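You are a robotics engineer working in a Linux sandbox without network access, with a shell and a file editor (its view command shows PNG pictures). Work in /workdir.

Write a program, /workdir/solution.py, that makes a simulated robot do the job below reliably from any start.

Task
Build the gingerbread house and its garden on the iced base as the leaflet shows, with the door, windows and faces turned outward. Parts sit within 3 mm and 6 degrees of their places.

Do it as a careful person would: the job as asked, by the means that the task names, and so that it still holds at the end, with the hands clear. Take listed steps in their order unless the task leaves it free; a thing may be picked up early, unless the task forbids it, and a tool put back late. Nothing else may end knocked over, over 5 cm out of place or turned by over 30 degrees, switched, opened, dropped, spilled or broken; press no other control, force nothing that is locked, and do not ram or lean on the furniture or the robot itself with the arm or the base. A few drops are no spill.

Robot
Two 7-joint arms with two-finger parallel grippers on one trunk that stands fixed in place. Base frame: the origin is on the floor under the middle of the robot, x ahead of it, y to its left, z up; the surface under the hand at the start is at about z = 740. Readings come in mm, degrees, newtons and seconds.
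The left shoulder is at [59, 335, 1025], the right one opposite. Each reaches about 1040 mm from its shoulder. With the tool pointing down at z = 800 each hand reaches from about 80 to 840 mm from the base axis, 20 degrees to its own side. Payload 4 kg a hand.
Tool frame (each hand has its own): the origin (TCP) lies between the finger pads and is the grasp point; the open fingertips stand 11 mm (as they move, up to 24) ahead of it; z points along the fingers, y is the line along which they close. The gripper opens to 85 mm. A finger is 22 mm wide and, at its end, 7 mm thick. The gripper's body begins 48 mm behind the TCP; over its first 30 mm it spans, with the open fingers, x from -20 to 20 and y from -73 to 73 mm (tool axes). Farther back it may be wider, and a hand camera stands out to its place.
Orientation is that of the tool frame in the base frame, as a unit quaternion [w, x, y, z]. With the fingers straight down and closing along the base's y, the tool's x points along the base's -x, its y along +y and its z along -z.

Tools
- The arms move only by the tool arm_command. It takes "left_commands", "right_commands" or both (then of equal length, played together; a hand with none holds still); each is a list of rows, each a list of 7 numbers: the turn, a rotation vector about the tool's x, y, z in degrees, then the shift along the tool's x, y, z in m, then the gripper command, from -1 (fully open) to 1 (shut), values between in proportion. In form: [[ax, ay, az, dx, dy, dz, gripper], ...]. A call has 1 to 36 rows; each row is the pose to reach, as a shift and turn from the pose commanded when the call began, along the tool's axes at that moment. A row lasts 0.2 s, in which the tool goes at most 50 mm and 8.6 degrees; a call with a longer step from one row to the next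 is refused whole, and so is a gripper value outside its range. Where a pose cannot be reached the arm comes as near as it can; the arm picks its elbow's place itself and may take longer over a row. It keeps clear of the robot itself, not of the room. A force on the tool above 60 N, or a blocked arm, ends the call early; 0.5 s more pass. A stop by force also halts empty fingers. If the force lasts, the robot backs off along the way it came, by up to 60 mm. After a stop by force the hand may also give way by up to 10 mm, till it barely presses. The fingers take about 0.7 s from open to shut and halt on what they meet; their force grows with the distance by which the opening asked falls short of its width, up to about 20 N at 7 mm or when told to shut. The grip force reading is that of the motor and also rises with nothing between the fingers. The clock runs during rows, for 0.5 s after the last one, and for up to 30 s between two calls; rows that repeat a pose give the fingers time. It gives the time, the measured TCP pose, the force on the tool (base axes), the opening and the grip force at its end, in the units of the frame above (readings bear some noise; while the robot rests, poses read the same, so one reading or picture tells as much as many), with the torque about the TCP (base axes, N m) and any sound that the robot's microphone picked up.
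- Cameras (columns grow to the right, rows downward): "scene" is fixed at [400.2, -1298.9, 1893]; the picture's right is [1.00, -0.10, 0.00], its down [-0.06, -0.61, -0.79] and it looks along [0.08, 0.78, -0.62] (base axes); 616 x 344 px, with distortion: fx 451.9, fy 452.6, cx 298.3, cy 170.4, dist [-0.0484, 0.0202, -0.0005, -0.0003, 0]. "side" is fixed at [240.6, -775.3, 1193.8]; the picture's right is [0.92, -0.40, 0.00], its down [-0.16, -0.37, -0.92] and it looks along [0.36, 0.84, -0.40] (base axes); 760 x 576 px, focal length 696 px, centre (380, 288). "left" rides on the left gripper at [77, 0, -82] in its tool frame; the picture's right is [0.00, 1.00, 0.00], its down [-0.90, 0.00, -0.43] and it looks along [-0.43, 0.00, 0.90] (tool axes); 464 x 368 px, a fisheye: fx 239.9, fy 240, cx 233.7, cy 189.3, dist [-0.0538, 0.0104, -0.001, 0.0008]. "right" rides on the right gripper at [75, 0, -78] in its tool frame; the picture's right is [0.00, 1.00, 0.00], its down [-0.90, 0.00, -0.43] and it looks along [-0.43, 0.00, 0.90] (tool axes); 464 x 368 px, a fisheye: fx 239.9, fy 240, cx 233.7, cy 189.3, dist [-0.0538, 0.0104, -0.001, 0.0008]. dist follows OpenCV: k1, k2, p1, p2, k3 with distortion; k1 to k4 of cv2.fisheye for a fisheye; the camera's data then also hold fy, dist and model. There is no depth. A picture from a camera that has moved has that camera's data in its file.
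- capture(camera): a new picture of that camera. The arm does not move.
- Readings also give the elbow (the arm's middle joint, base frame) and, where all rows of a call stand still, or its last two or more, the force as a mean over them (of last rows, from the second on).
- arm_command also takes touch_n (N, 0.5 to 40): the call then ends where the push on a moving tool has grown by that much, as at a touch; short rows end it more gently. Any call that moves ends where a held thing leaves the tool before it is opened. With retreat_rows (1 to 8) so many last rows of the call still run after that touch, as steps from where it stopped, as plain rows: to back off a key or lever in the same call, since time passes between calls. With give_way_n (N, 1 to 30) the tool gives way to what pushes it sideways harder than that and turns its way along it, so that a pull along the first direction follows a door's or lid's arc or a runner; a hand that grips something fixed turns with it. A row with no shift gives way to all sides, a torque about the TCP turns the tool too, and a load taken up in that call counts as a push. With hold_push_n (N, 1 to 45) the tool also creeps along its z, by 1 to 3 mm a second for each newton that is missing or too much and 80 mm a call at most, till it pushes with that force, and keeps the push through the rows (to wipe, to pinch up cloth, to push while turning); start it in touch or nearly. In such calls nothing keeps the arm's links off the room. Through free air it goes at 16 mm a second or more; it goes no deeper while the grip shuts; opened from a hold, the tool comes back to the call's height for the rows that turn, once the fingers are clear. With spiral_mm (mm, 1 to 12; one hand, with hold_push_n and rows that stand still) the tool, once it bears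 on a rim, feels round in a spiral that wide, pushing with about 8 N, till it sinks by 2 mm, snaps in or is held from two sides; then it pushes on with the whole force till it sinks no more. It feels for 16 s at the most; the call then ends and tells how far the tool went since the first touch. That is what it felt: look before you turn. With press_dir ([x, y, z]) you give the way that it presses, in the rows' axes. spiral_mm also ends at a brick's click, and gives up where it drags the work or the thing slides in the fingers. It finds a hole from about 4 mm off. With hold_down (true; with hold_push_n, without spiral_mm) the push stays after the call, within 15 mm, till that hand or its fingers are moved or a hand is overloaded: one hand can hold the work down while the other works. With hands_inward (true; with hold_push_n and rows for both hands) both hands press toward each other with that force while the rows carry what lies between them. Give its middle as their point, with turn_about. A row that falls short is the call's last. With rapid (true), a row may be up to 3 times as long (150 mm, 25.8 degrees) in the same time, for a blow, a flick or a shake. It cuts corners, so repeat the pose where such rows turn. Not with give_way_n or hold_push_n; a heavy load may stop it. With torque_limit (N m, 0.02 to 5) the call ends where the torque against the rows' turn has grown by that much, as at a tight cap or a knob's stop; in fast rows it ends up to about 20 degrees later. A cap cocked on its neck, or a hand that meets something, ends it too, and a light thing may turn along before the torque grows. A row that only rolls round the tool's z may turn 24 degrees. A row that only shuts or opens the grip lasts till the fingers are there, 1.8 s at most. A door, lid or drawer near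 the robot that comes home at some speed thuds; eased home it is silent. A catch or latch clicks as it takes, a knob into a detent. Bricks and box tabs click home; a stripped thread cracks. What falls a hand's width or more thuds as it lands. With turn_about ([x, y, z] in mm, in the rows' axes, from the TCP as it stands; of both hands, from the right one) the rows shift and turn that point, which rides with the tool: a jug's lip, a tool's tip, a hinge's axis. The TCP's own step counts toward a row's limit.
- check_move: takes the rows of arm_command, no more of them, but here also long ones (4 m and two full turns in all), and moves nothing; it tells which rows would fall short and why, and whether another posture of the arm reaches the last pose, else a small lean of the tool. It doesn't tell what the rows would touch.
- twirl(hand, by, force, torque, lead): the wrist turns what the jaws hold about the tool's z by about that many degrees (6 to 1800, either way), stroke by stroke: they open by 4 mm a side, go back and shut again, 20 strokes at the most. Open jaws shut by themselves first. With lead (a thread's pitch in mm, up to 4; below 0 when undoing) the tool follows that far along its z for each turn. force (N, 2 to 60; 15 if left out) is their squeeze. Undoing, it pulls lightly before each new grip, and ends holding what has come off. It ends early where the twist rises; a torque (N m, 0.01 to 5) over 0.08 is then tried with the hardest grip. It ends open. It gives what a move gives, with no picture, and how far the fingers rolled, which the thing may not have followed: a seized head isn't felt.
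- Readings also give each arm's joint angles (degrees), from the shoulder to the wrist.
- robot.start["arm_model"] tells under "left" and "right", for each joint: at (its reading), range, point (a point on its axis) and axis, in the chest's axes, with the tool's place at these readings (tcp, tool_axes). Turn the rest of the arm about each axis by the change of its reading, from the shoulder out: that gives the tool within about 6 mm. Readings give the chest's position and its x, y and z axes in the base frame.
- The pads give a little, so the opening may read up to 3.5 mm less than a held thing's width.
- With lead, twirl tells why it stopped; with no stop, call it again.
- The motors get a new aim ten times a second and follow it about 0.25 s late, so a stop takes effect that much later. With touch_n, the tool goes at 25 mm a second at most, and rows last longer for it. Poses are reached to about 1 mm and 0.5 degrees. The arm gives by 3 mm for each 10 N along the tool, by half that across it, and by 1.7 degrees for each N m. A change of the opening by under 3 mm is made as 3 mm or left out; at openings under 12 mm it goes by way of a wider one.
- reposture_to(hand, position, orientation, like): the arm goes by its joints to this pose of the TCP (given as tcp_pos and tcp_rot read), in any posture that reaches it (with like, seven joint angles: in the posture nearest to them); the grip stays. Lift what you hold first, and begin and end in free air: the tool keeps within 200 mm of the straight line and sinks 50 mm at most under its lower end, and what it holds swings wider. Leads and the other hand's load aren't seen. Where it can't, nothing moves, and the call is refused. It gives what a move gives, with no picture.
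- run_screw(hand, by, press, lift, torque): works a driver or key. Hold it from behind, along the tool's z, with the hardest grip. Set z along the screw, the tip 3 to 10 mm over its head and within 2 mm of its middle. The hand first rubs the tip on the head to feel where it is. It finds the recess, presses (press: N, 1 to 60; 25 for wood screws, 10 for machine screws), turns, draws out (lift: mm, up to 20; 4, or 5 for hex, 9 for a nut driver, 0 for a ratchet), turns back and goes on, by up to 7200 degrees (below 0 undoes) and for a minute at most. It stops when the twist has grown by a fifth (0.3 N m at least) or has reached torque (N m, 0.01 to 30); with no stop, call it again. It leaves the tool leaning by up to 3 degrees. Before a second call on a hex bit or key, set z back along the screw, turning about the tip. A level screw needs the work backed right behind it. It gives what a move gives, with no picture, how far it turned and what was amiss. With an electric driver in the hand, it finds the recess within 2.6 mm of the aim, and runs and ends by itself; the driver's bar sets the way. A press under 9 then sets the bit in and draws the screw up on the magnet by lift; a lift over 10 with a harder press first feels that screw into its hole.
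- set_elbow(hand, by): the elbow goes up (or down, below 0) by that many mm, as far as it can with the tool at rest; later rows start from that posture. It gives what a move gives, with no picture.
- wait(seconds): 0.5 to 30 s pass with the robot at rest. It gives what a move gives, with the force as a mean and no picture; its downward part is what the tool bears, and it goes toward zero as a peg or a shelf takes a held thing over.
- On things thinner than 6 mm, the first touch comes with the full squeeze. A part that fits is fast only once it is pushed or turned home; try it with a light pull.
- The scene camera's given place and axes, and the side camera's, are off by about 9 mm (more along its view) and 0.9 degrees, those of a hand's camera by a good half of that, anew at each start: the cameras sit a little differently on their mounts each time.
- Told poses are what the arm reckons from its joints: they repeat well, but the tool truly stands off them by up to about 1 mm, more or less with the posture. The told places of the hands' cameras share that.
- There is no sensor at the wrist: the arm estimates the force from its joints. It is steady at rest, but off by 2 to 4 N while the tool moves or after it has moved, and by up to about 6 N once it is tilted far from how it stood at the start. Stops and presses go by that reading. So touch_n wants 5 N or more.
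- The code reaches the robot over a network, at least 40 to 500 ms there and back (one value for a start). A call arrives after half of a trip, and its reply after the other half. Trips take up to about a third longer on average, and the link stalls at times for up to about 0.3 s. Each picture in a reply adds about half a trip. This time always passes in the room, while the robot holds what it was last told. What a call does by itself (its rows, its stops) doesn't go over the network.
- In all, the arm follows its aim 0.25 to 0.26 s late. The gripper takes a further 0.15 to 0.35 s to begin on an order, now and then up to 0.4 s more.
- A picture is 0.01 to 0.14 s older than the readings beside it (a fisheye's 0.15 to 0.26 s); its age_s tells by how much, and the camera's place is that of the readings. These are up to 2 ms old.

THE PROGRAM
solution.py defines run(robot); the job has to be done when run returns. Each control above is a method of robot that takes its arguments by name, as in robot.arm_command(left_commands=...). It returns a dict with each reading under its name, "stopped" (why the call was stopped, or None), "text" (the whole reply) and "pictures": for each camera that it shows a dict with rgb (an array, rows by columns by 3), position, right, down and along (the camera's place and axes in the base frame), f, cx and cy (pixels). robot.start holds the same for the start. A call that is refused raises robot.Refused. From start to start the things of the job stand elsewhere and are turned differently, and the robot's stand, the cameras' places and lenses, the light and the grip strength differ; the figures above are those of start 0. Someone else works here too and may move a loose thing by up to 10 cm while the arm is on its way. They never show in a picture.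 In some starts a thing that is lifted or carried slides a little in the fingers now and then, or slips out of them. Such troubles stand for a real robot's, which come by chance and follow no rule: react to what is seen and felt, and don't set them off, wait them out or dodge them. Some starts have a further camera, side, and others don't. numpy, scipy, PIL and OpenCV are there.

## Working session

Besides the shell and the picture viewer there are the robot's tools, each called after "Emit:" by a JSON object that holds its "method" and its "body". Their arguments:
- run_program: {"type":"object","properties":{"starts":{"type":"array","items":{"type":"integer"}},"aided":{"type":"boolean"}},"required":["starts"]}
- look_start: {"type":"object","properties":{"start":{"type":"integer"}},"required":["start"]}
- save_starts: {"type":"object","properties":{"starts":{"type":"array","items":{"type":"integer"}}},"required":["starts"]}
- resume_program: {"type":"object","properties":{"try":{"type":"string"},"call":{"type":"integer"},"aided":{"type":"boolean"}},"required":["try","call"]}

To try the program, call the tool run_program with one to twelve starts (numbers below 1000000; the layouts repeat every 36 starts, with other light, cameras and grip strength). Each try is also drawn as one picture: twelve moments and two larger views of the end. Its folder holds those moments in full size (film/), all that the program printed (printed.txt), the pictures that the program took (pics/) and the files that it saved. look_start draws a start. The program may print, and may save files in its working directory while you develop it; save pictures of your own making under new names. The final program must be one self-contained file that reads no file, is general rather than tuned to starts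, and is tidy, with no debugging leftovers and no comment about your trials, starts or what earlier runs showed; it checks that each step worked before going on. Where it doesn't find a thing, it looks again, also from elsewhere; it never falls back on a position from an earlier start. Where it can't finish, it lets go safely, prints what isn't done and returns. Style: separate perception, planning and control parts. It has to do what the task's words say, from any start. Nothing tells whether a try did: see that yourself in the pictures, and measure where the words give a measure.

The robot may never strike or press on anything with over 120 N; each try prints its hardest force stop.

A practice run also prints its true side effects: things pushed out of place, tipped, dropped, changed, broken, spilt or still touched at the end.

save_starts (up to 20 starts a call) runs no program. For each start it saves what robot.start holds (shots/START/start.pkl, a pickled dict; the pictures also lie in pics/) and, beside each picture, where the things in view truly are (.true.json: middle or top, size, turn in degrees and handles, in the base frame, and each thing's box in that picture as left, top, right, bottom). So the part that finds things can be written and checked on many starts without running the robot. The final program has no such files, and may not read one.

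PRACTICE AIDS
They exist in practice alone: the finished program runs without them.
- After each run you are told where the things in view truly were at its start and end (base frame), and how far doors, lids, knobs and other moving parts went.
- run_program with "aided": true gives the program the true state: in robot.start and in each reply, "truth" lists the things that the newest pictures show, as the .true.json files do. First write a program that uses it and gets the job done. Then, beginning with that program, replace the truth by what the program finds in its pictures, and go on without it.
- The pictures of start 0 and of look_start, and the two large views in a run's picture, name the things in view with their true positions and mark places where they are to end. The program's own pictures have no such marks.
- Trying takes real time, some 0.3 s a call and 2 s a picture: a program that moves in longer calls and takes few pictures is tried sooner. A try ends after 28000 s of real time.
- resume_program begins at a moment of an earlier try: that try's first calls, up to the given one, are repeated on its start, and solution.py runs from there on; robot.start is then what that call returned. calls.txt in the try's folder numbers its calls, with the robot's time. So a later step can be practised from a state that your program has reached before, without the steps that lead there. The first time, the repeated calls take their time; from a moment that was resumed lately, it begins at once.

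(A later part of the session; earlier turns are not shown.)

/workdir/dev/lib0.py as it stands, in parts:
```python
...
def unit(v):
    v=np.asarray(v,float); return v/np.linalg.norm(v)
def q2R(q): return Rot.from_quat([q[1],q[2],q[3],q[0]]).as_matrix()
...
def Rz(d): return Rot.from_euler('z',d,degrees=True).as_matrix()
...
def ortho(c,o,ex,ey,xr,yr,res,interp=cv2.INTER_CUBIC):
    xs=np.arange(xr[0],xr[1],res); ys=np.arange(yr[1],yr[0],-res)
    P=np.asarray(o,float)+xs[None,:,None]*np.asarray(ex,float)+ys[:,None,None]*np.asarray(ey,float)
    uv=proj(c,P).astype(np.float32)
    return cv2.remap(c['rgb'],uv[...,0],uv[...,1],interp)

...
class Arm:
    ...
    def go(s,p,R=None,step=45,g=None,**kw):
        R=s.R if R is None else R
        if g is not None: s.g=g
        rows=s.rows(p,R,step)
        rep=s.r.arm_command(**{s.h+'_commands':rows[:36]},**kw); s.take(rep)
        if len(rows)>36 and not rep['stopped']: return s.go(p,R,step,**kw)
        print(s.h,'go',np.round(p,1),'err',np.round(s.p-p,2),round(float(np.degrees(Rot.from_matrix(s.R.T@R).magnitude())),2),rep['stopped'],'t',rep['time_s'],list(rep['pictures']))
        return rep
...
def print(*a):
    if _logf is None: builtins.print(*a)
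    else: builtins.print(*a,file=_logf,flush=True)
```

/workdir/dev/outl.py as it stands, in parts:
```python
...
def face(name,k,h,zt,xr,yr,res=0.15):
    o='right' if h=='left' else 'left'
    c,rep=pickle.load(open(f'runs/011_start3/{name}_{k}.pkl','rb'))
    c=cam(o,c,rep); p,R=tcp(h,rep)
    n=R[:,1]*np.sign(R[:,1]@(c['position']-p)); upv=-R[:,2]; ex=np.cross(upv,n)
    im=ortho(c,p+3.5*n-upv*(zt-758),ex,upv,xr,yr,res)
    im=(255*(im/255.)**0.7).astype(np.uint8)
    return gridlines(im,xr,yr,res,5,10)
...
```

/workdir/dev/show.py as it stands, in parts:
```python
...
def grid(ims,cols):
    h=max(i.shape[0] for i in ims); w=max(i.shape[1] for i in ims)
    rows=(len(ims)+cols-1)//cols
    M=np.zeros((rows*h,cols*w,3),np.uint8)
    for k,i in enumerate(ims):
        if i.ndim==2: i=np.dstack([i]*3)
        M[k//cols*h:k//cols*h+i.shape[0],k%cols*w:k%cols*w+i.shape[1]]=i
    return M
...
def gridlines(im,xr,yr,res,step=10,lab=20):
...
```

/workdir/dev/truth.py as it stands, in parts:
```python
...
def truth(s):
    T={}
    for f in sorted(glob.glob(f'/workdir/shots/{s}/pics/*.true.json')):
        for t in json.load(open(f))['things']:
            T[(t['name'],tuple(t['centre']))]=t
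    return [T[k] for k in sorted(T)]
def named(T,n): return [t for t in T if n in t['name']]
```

View /workdir/v/a.png

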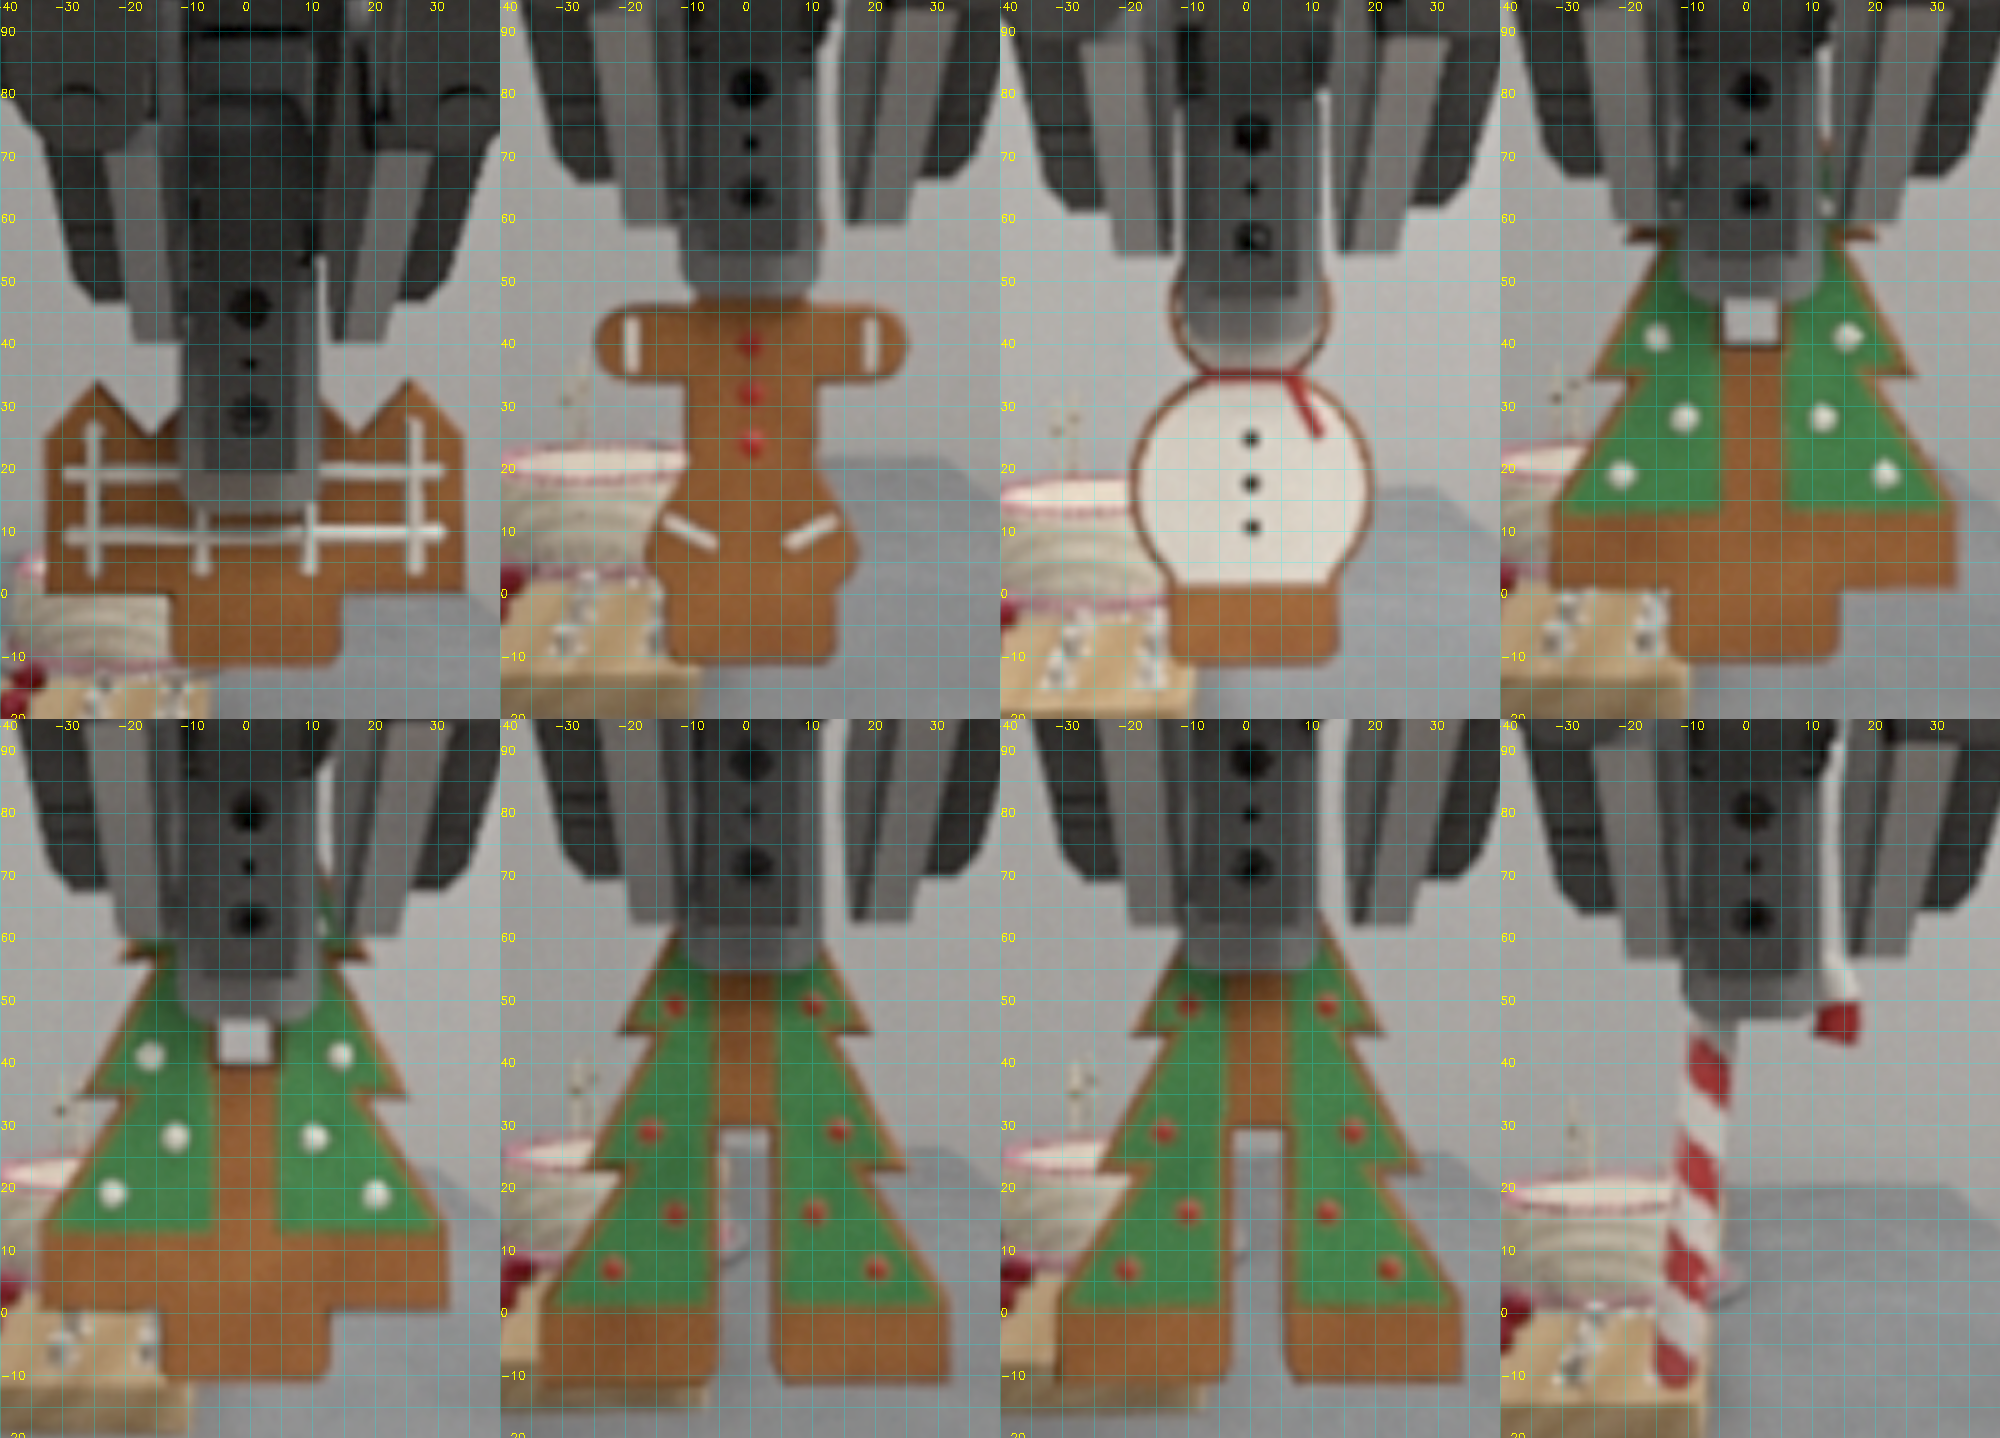

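```bash
cd /workdir; cat > /tmp/t.py <<'EOF'
from dev.ba import *
from dev.truth import *
ims=[]
for s in range(0,20):
    st=pickle.load(open(f'shots/{s}/start.pkl','rb')); b=named(truth(s),'base')[0]
    R=Rz(b['yaw']); o=np.array(b['centre']); o[2]=756
    k=min(['left','right'],key=lambda k:np.linalg.norm(np.array(st['pictures'][k]['position'])[:2]-o[:2]))
    im=ortho(st['pictures'][k],o,R[:,0],R[:,1],(-170,170),(-130,130),0.75)
    for x,y,l,w in SL: cv2.drawMarker(im,(int((x+170)/.75),int((130-y)/.75)),(0,0,255),0,8)
    cv2.putText(im,str(s),(5,20),0,.7,(255,255,0),2)
    ims.append(im)
sv('a',grid(ims,4))
EOF
python /tmp/t.py
```

```text
(no output)
```

View /workdir/v/a.png

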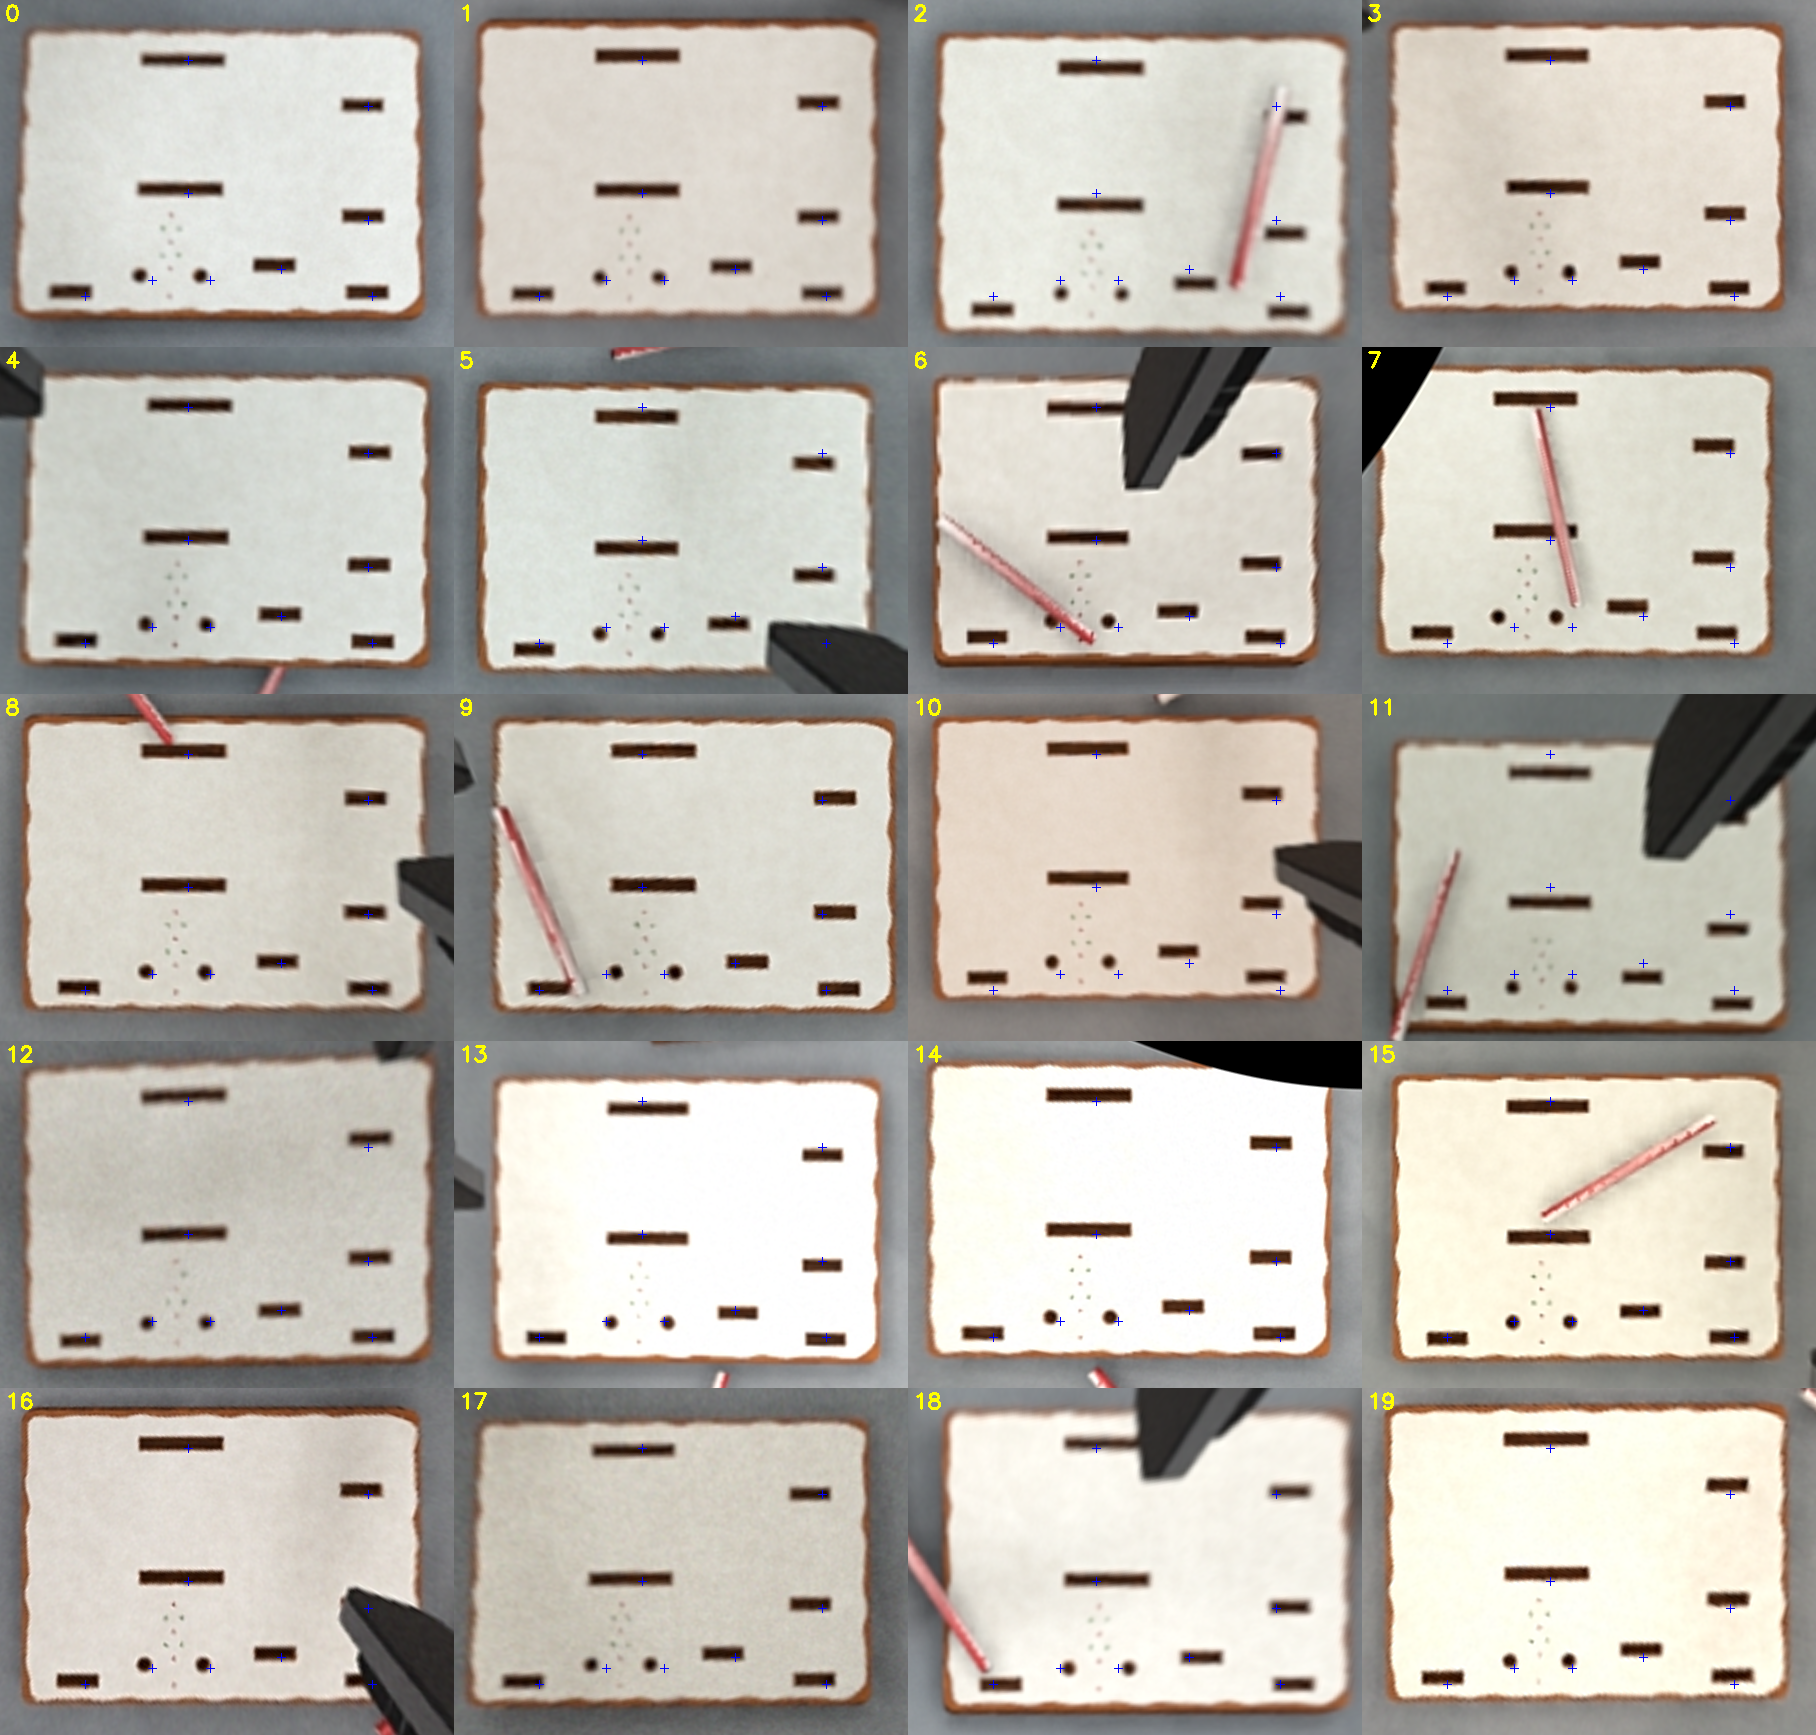

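```bash
cd /workdir; python -c "
import cv2
for n in 'ABCD': print(cv2.imread(f'v/leaf{n}.png').shape)
from dev.show import *
sv('a',grid([cv2.resize(cv2.imread(f'v/leaf{n}.png')[...,::-1],None,fx=.6,fy=.6,interpolation=cv2.INTER_AREA) for n in 'ABCD'],2))
"
```

```text
(862, 1390, 3)
(862, 1390, 3)
(862, 1390, 3)
(862, 1390, 3)
```

View /workdir/v/a.png

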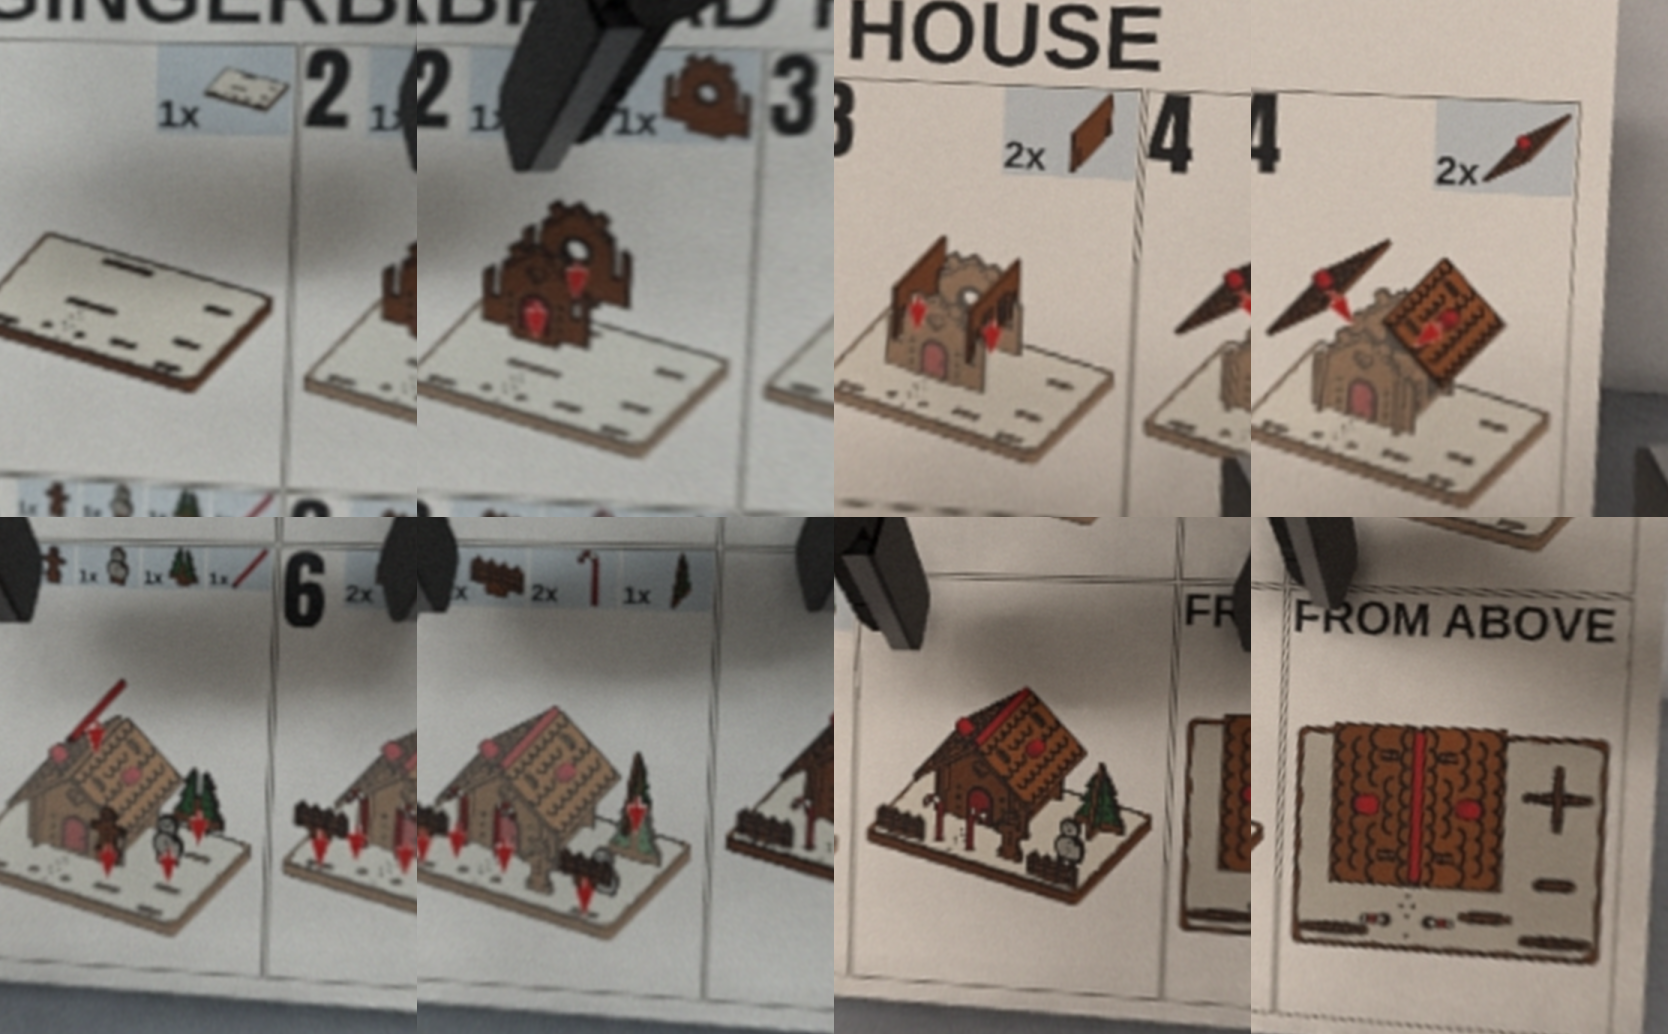

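```bash
cd /workdir; cat > /tmp/t.py <<'EOF'
from dev.outl import *
ims=[]
for n,h,ctr,yaw in [('roof0','left',[421,347,747],5),('roof1','right',[371,-225,747],10)]:
    c=ld('006_start3',n); print(c['position'],c['along'])
    c=fix(c,np.array(HE[h])); R=Rz(yaw)
    im=ortho(c,ctr,R[:,0],R[:,1],(-65,65),(-90,90),0.18)
    ims.append(gridlines(im,(-65,65),(-90,90),0.18,5,10))
sv('a',grid(ims,2))
sv('b',grid([ld('006_start3',n)['rgb'] for n in 'wall0 wall1 wall2 roof0 gard0 gard1 gard2 gard3'.split()],4))
EOF
python /tmp/t.py
```

```text
[420.2 348.  898.1] [ 0.19 -0.   -0.98]
[310.6 348.8 858.2] [ 0.73 -0.   -0.68]
```

View /workdir/v/a.png

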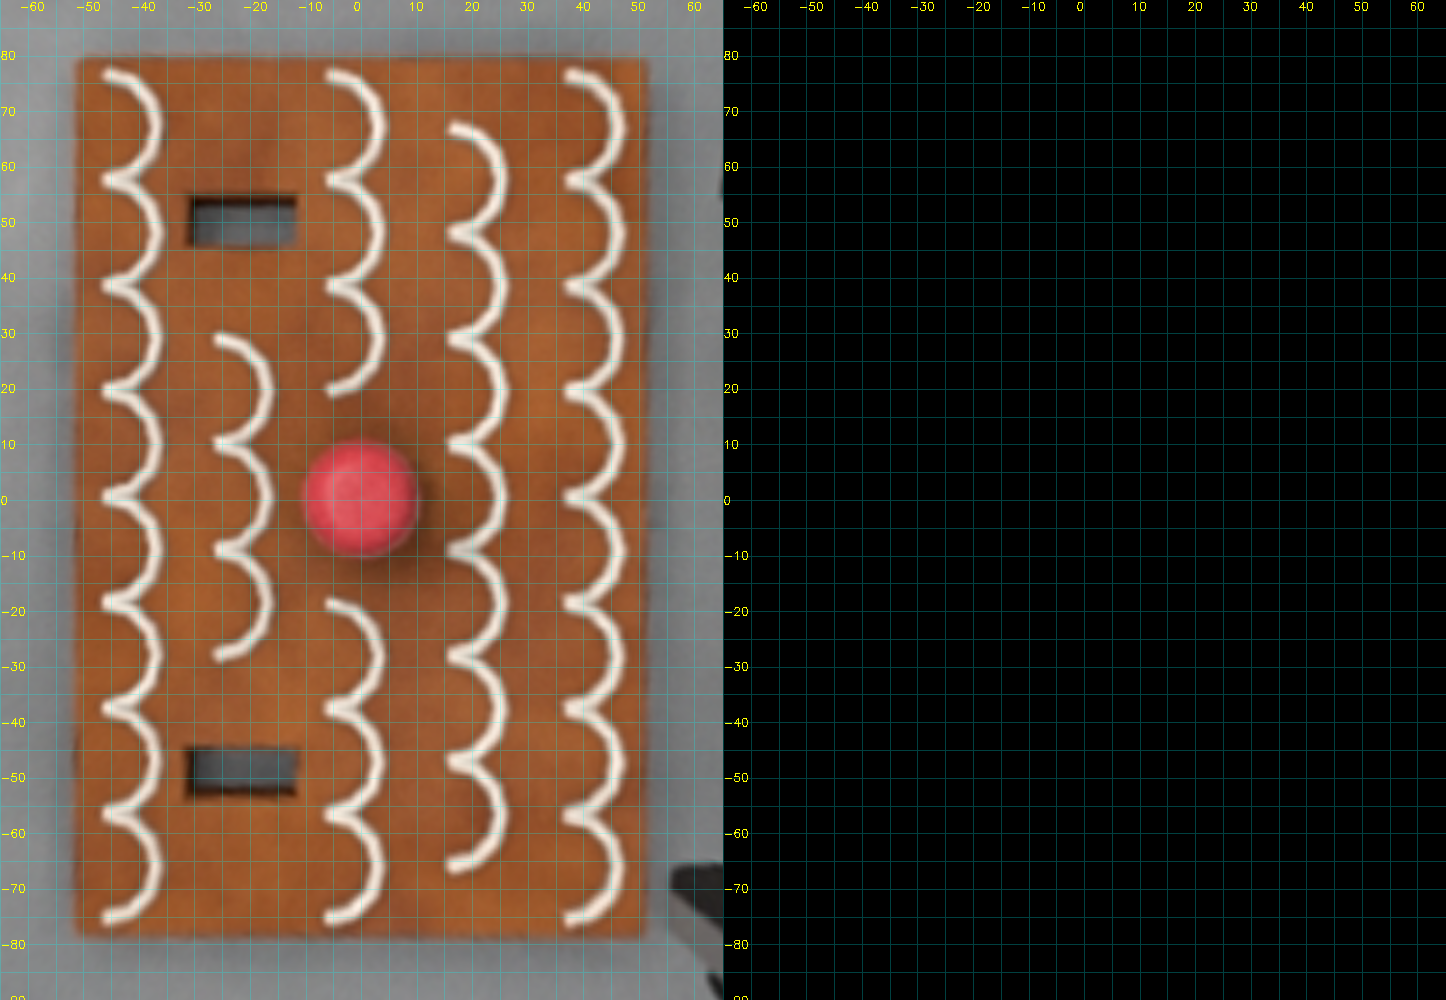

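View /workdir/v/b.png

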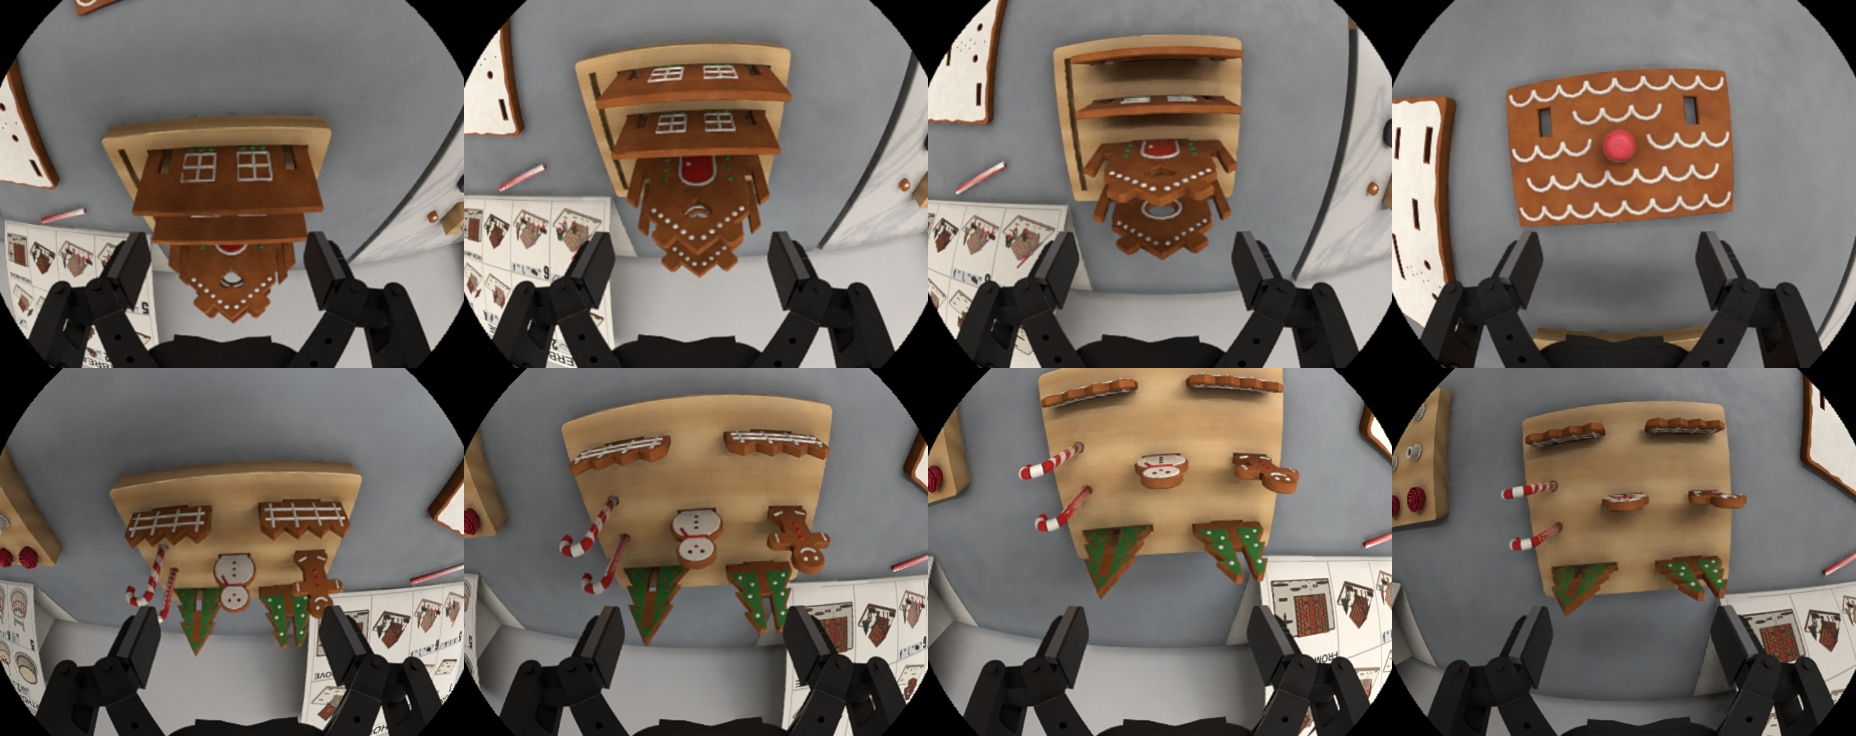

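```bash
cd /workdir; cat > /tmp/t.py <<'EOF'
from dev.outl import *
ims=[]
for n in ['gripX','gripY','gripY2','gripY3']:
    c,rep=pickle.load(open(f'runs/007_start3/{n}.pkl','rb')) if isinstance(pickle.load(open(f'runs/007_start3/{n}.pkl','rb')),tuple) else (None,None)
    c=fix(c,np.array(HE['right'])); p=np.array(rep['left_tcp_pos']); R=q2R(rep['left_tcp_rot'])
    d=R.T@(c['position']-p); print(n,d.round(0),rep['left_gripper_width'])
    ex=R[:,0] if abs(d[1])>abs(d[0]) else R[:,1]
    im=ortho(c,p,ex,-R[:,2],(-120,120),(-40,240),0.4)
    im=(255*(im/255.)**0.5).astype(np.uint8)
    ims.append(gridlines(im,(-120,120),(-40,240),0.4,10,20))
sv('a',grid(ims,2))
c=fix(ld('006_start3','roof1'),np.array(HE['left']))
n=unit([110,0,0]); im=ortho(c,[421,347,747],[0,1,0],[0,0,1],(-25,25),(-20,35),0.1)
sv('b',gridlines(im,(-25,25),(-20,35),0.1,5,5))
EOF
python /tmp/t.py
```

```text
Traceback (most recent call last):
  File "/tmp/t.py", line 5, in <module>
    c=fix(c,np.array(HE['right'])); p=np.array(rep['left_tcp_pos']); R=q2R(rep['left_tcp_rot'])
                                               ~~~^^^^^^^^^^^^^^^^
KeyError: 'left_tcp_pos'
```

View /workdir/v/a.png

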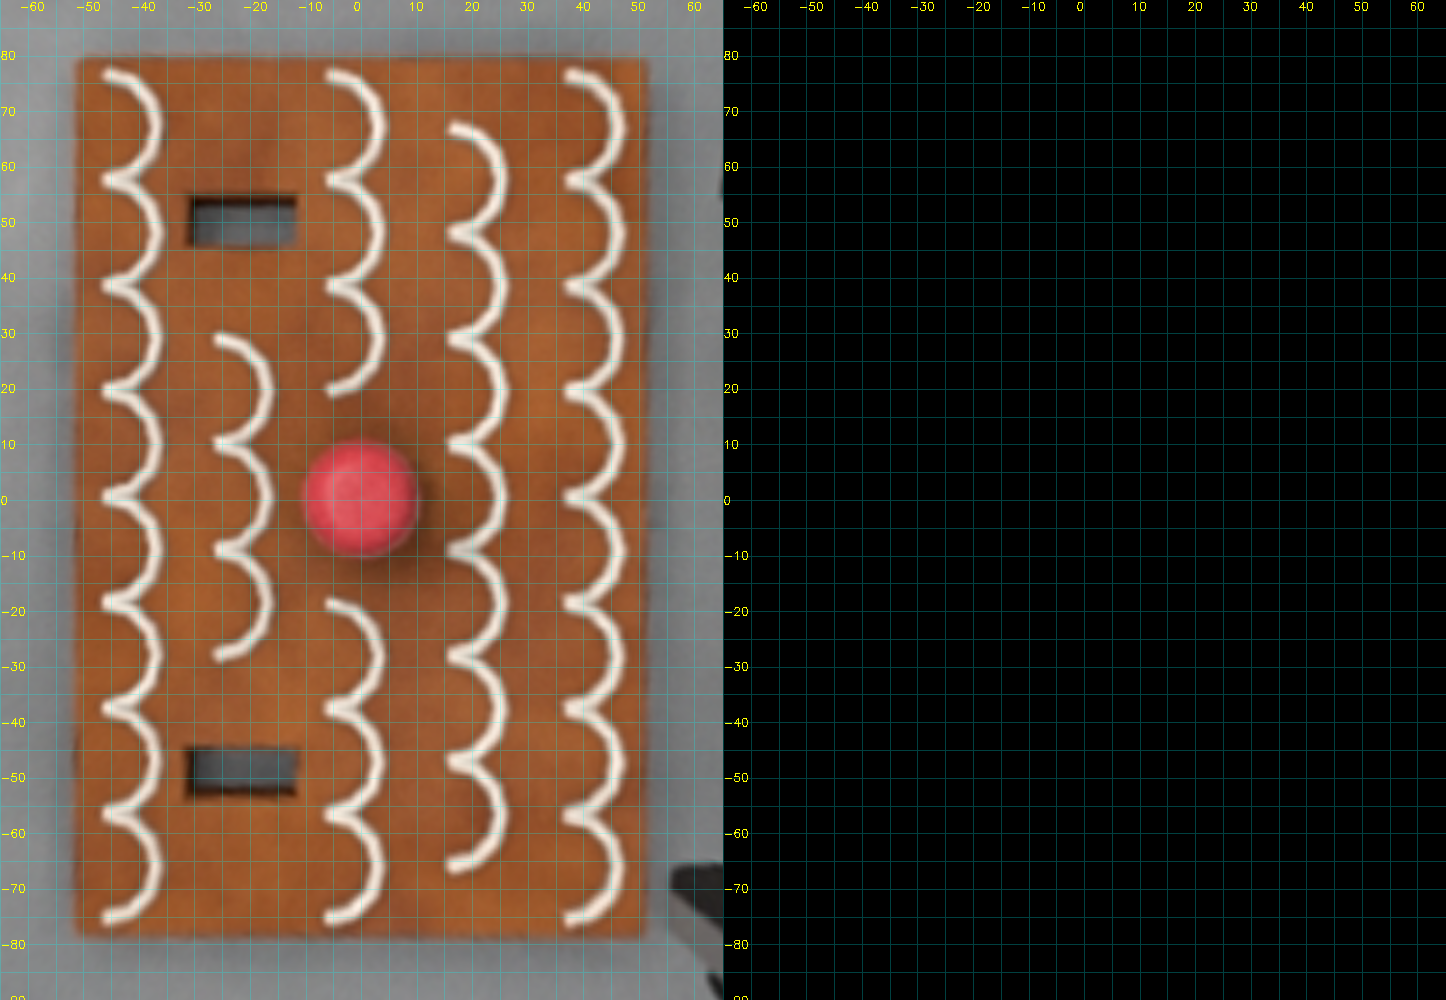

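View /workdir/v/b.png

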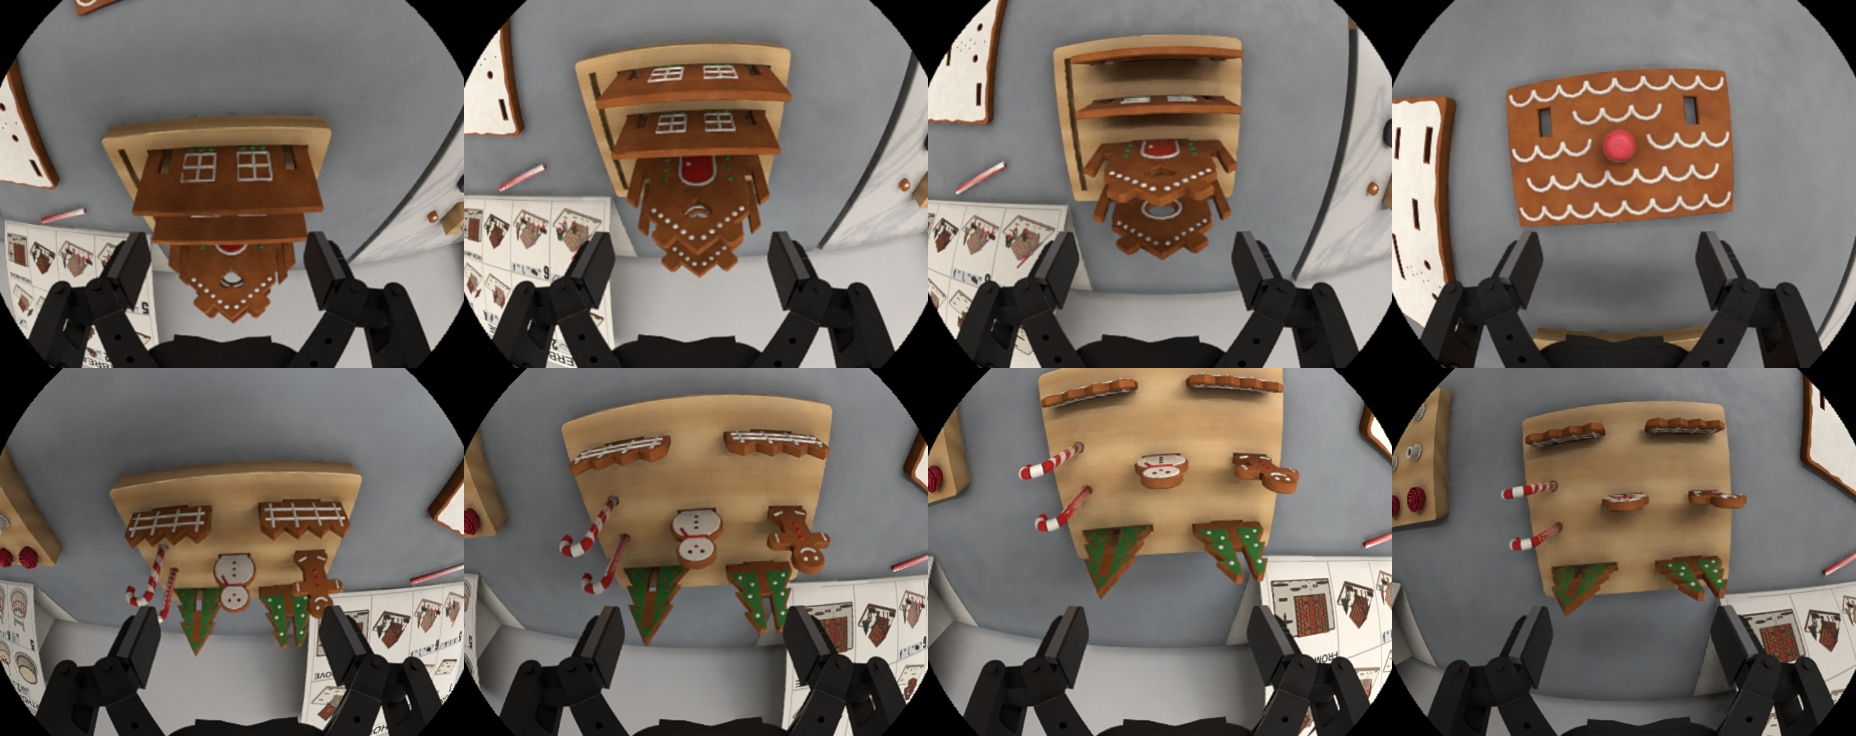

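```bash
cd /workdir; grep -n "grip[XY]" -B3 runs/007_start3/solution.py | tail -20; cat > /tmp/t.py <<'EOF'
from dev.outl import *
ims=[]
for n in ['gripX','gripY','gripY3']:
    c=ld('007_start3',n)
    c=fix(c,np.array(HE['right'])); p=np.array([500,60,1000.]); print(n,c['position']-p)
    im=ortho(c,p,[1,0,0],[0,0,1],(-120,120),(-40,240),0.4)
    im=(255*(im/255.)**0.5).astype(np.uint8)
    ims.append(gridlines(im,(-120,120),(-40,240),0.4,10,20))
c=fix(ld('006_start3','roof1'),np.array(HE['left']))
im=ortho(c,[421,347,747],[0,1,0],[0,0,1],(-25,25),(-20,35),0.14)
ims.append(gridlines(im,(-25,25),(-20,35),0.14,5,5))
sv('a',np.hstack([grid(ims[:3],3),np.pad(ims[3],((0,700-ims[3].shape[0]),(0,0),(0,0)))]))
EOF
python /tmp/t.py
```

```text
143-        A.travel(A.p+[0,0,120],A.R)
144-        A.travel([380,400*sg,1080],Rz(90*sg)@DOWN)
145-    L.travel([500,60,1000],Rz(90)@DOWN); L.grip(7)
146:    Rr.look(np.array([500,-220,1000.]),[500,60,1050],[0,0,1],'gripY')
147-    L.travel([500,60,1000],Rz(180)@DOWN)
148:    Rr.shot('gripX')
149-    L.travel([500,60,1000],Rz(270)@DOWN)
150:    Rr.shot('gripY2'); L.shot('gripY2_L')
151:    L.grip(40); Rr.shot('gripY3')
gripX [   4.05 -281.62   -2.45]
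gripY [   4.05 -281.52   -2.55]
gripY3 [   4.05 -281.62   -2.45]
```

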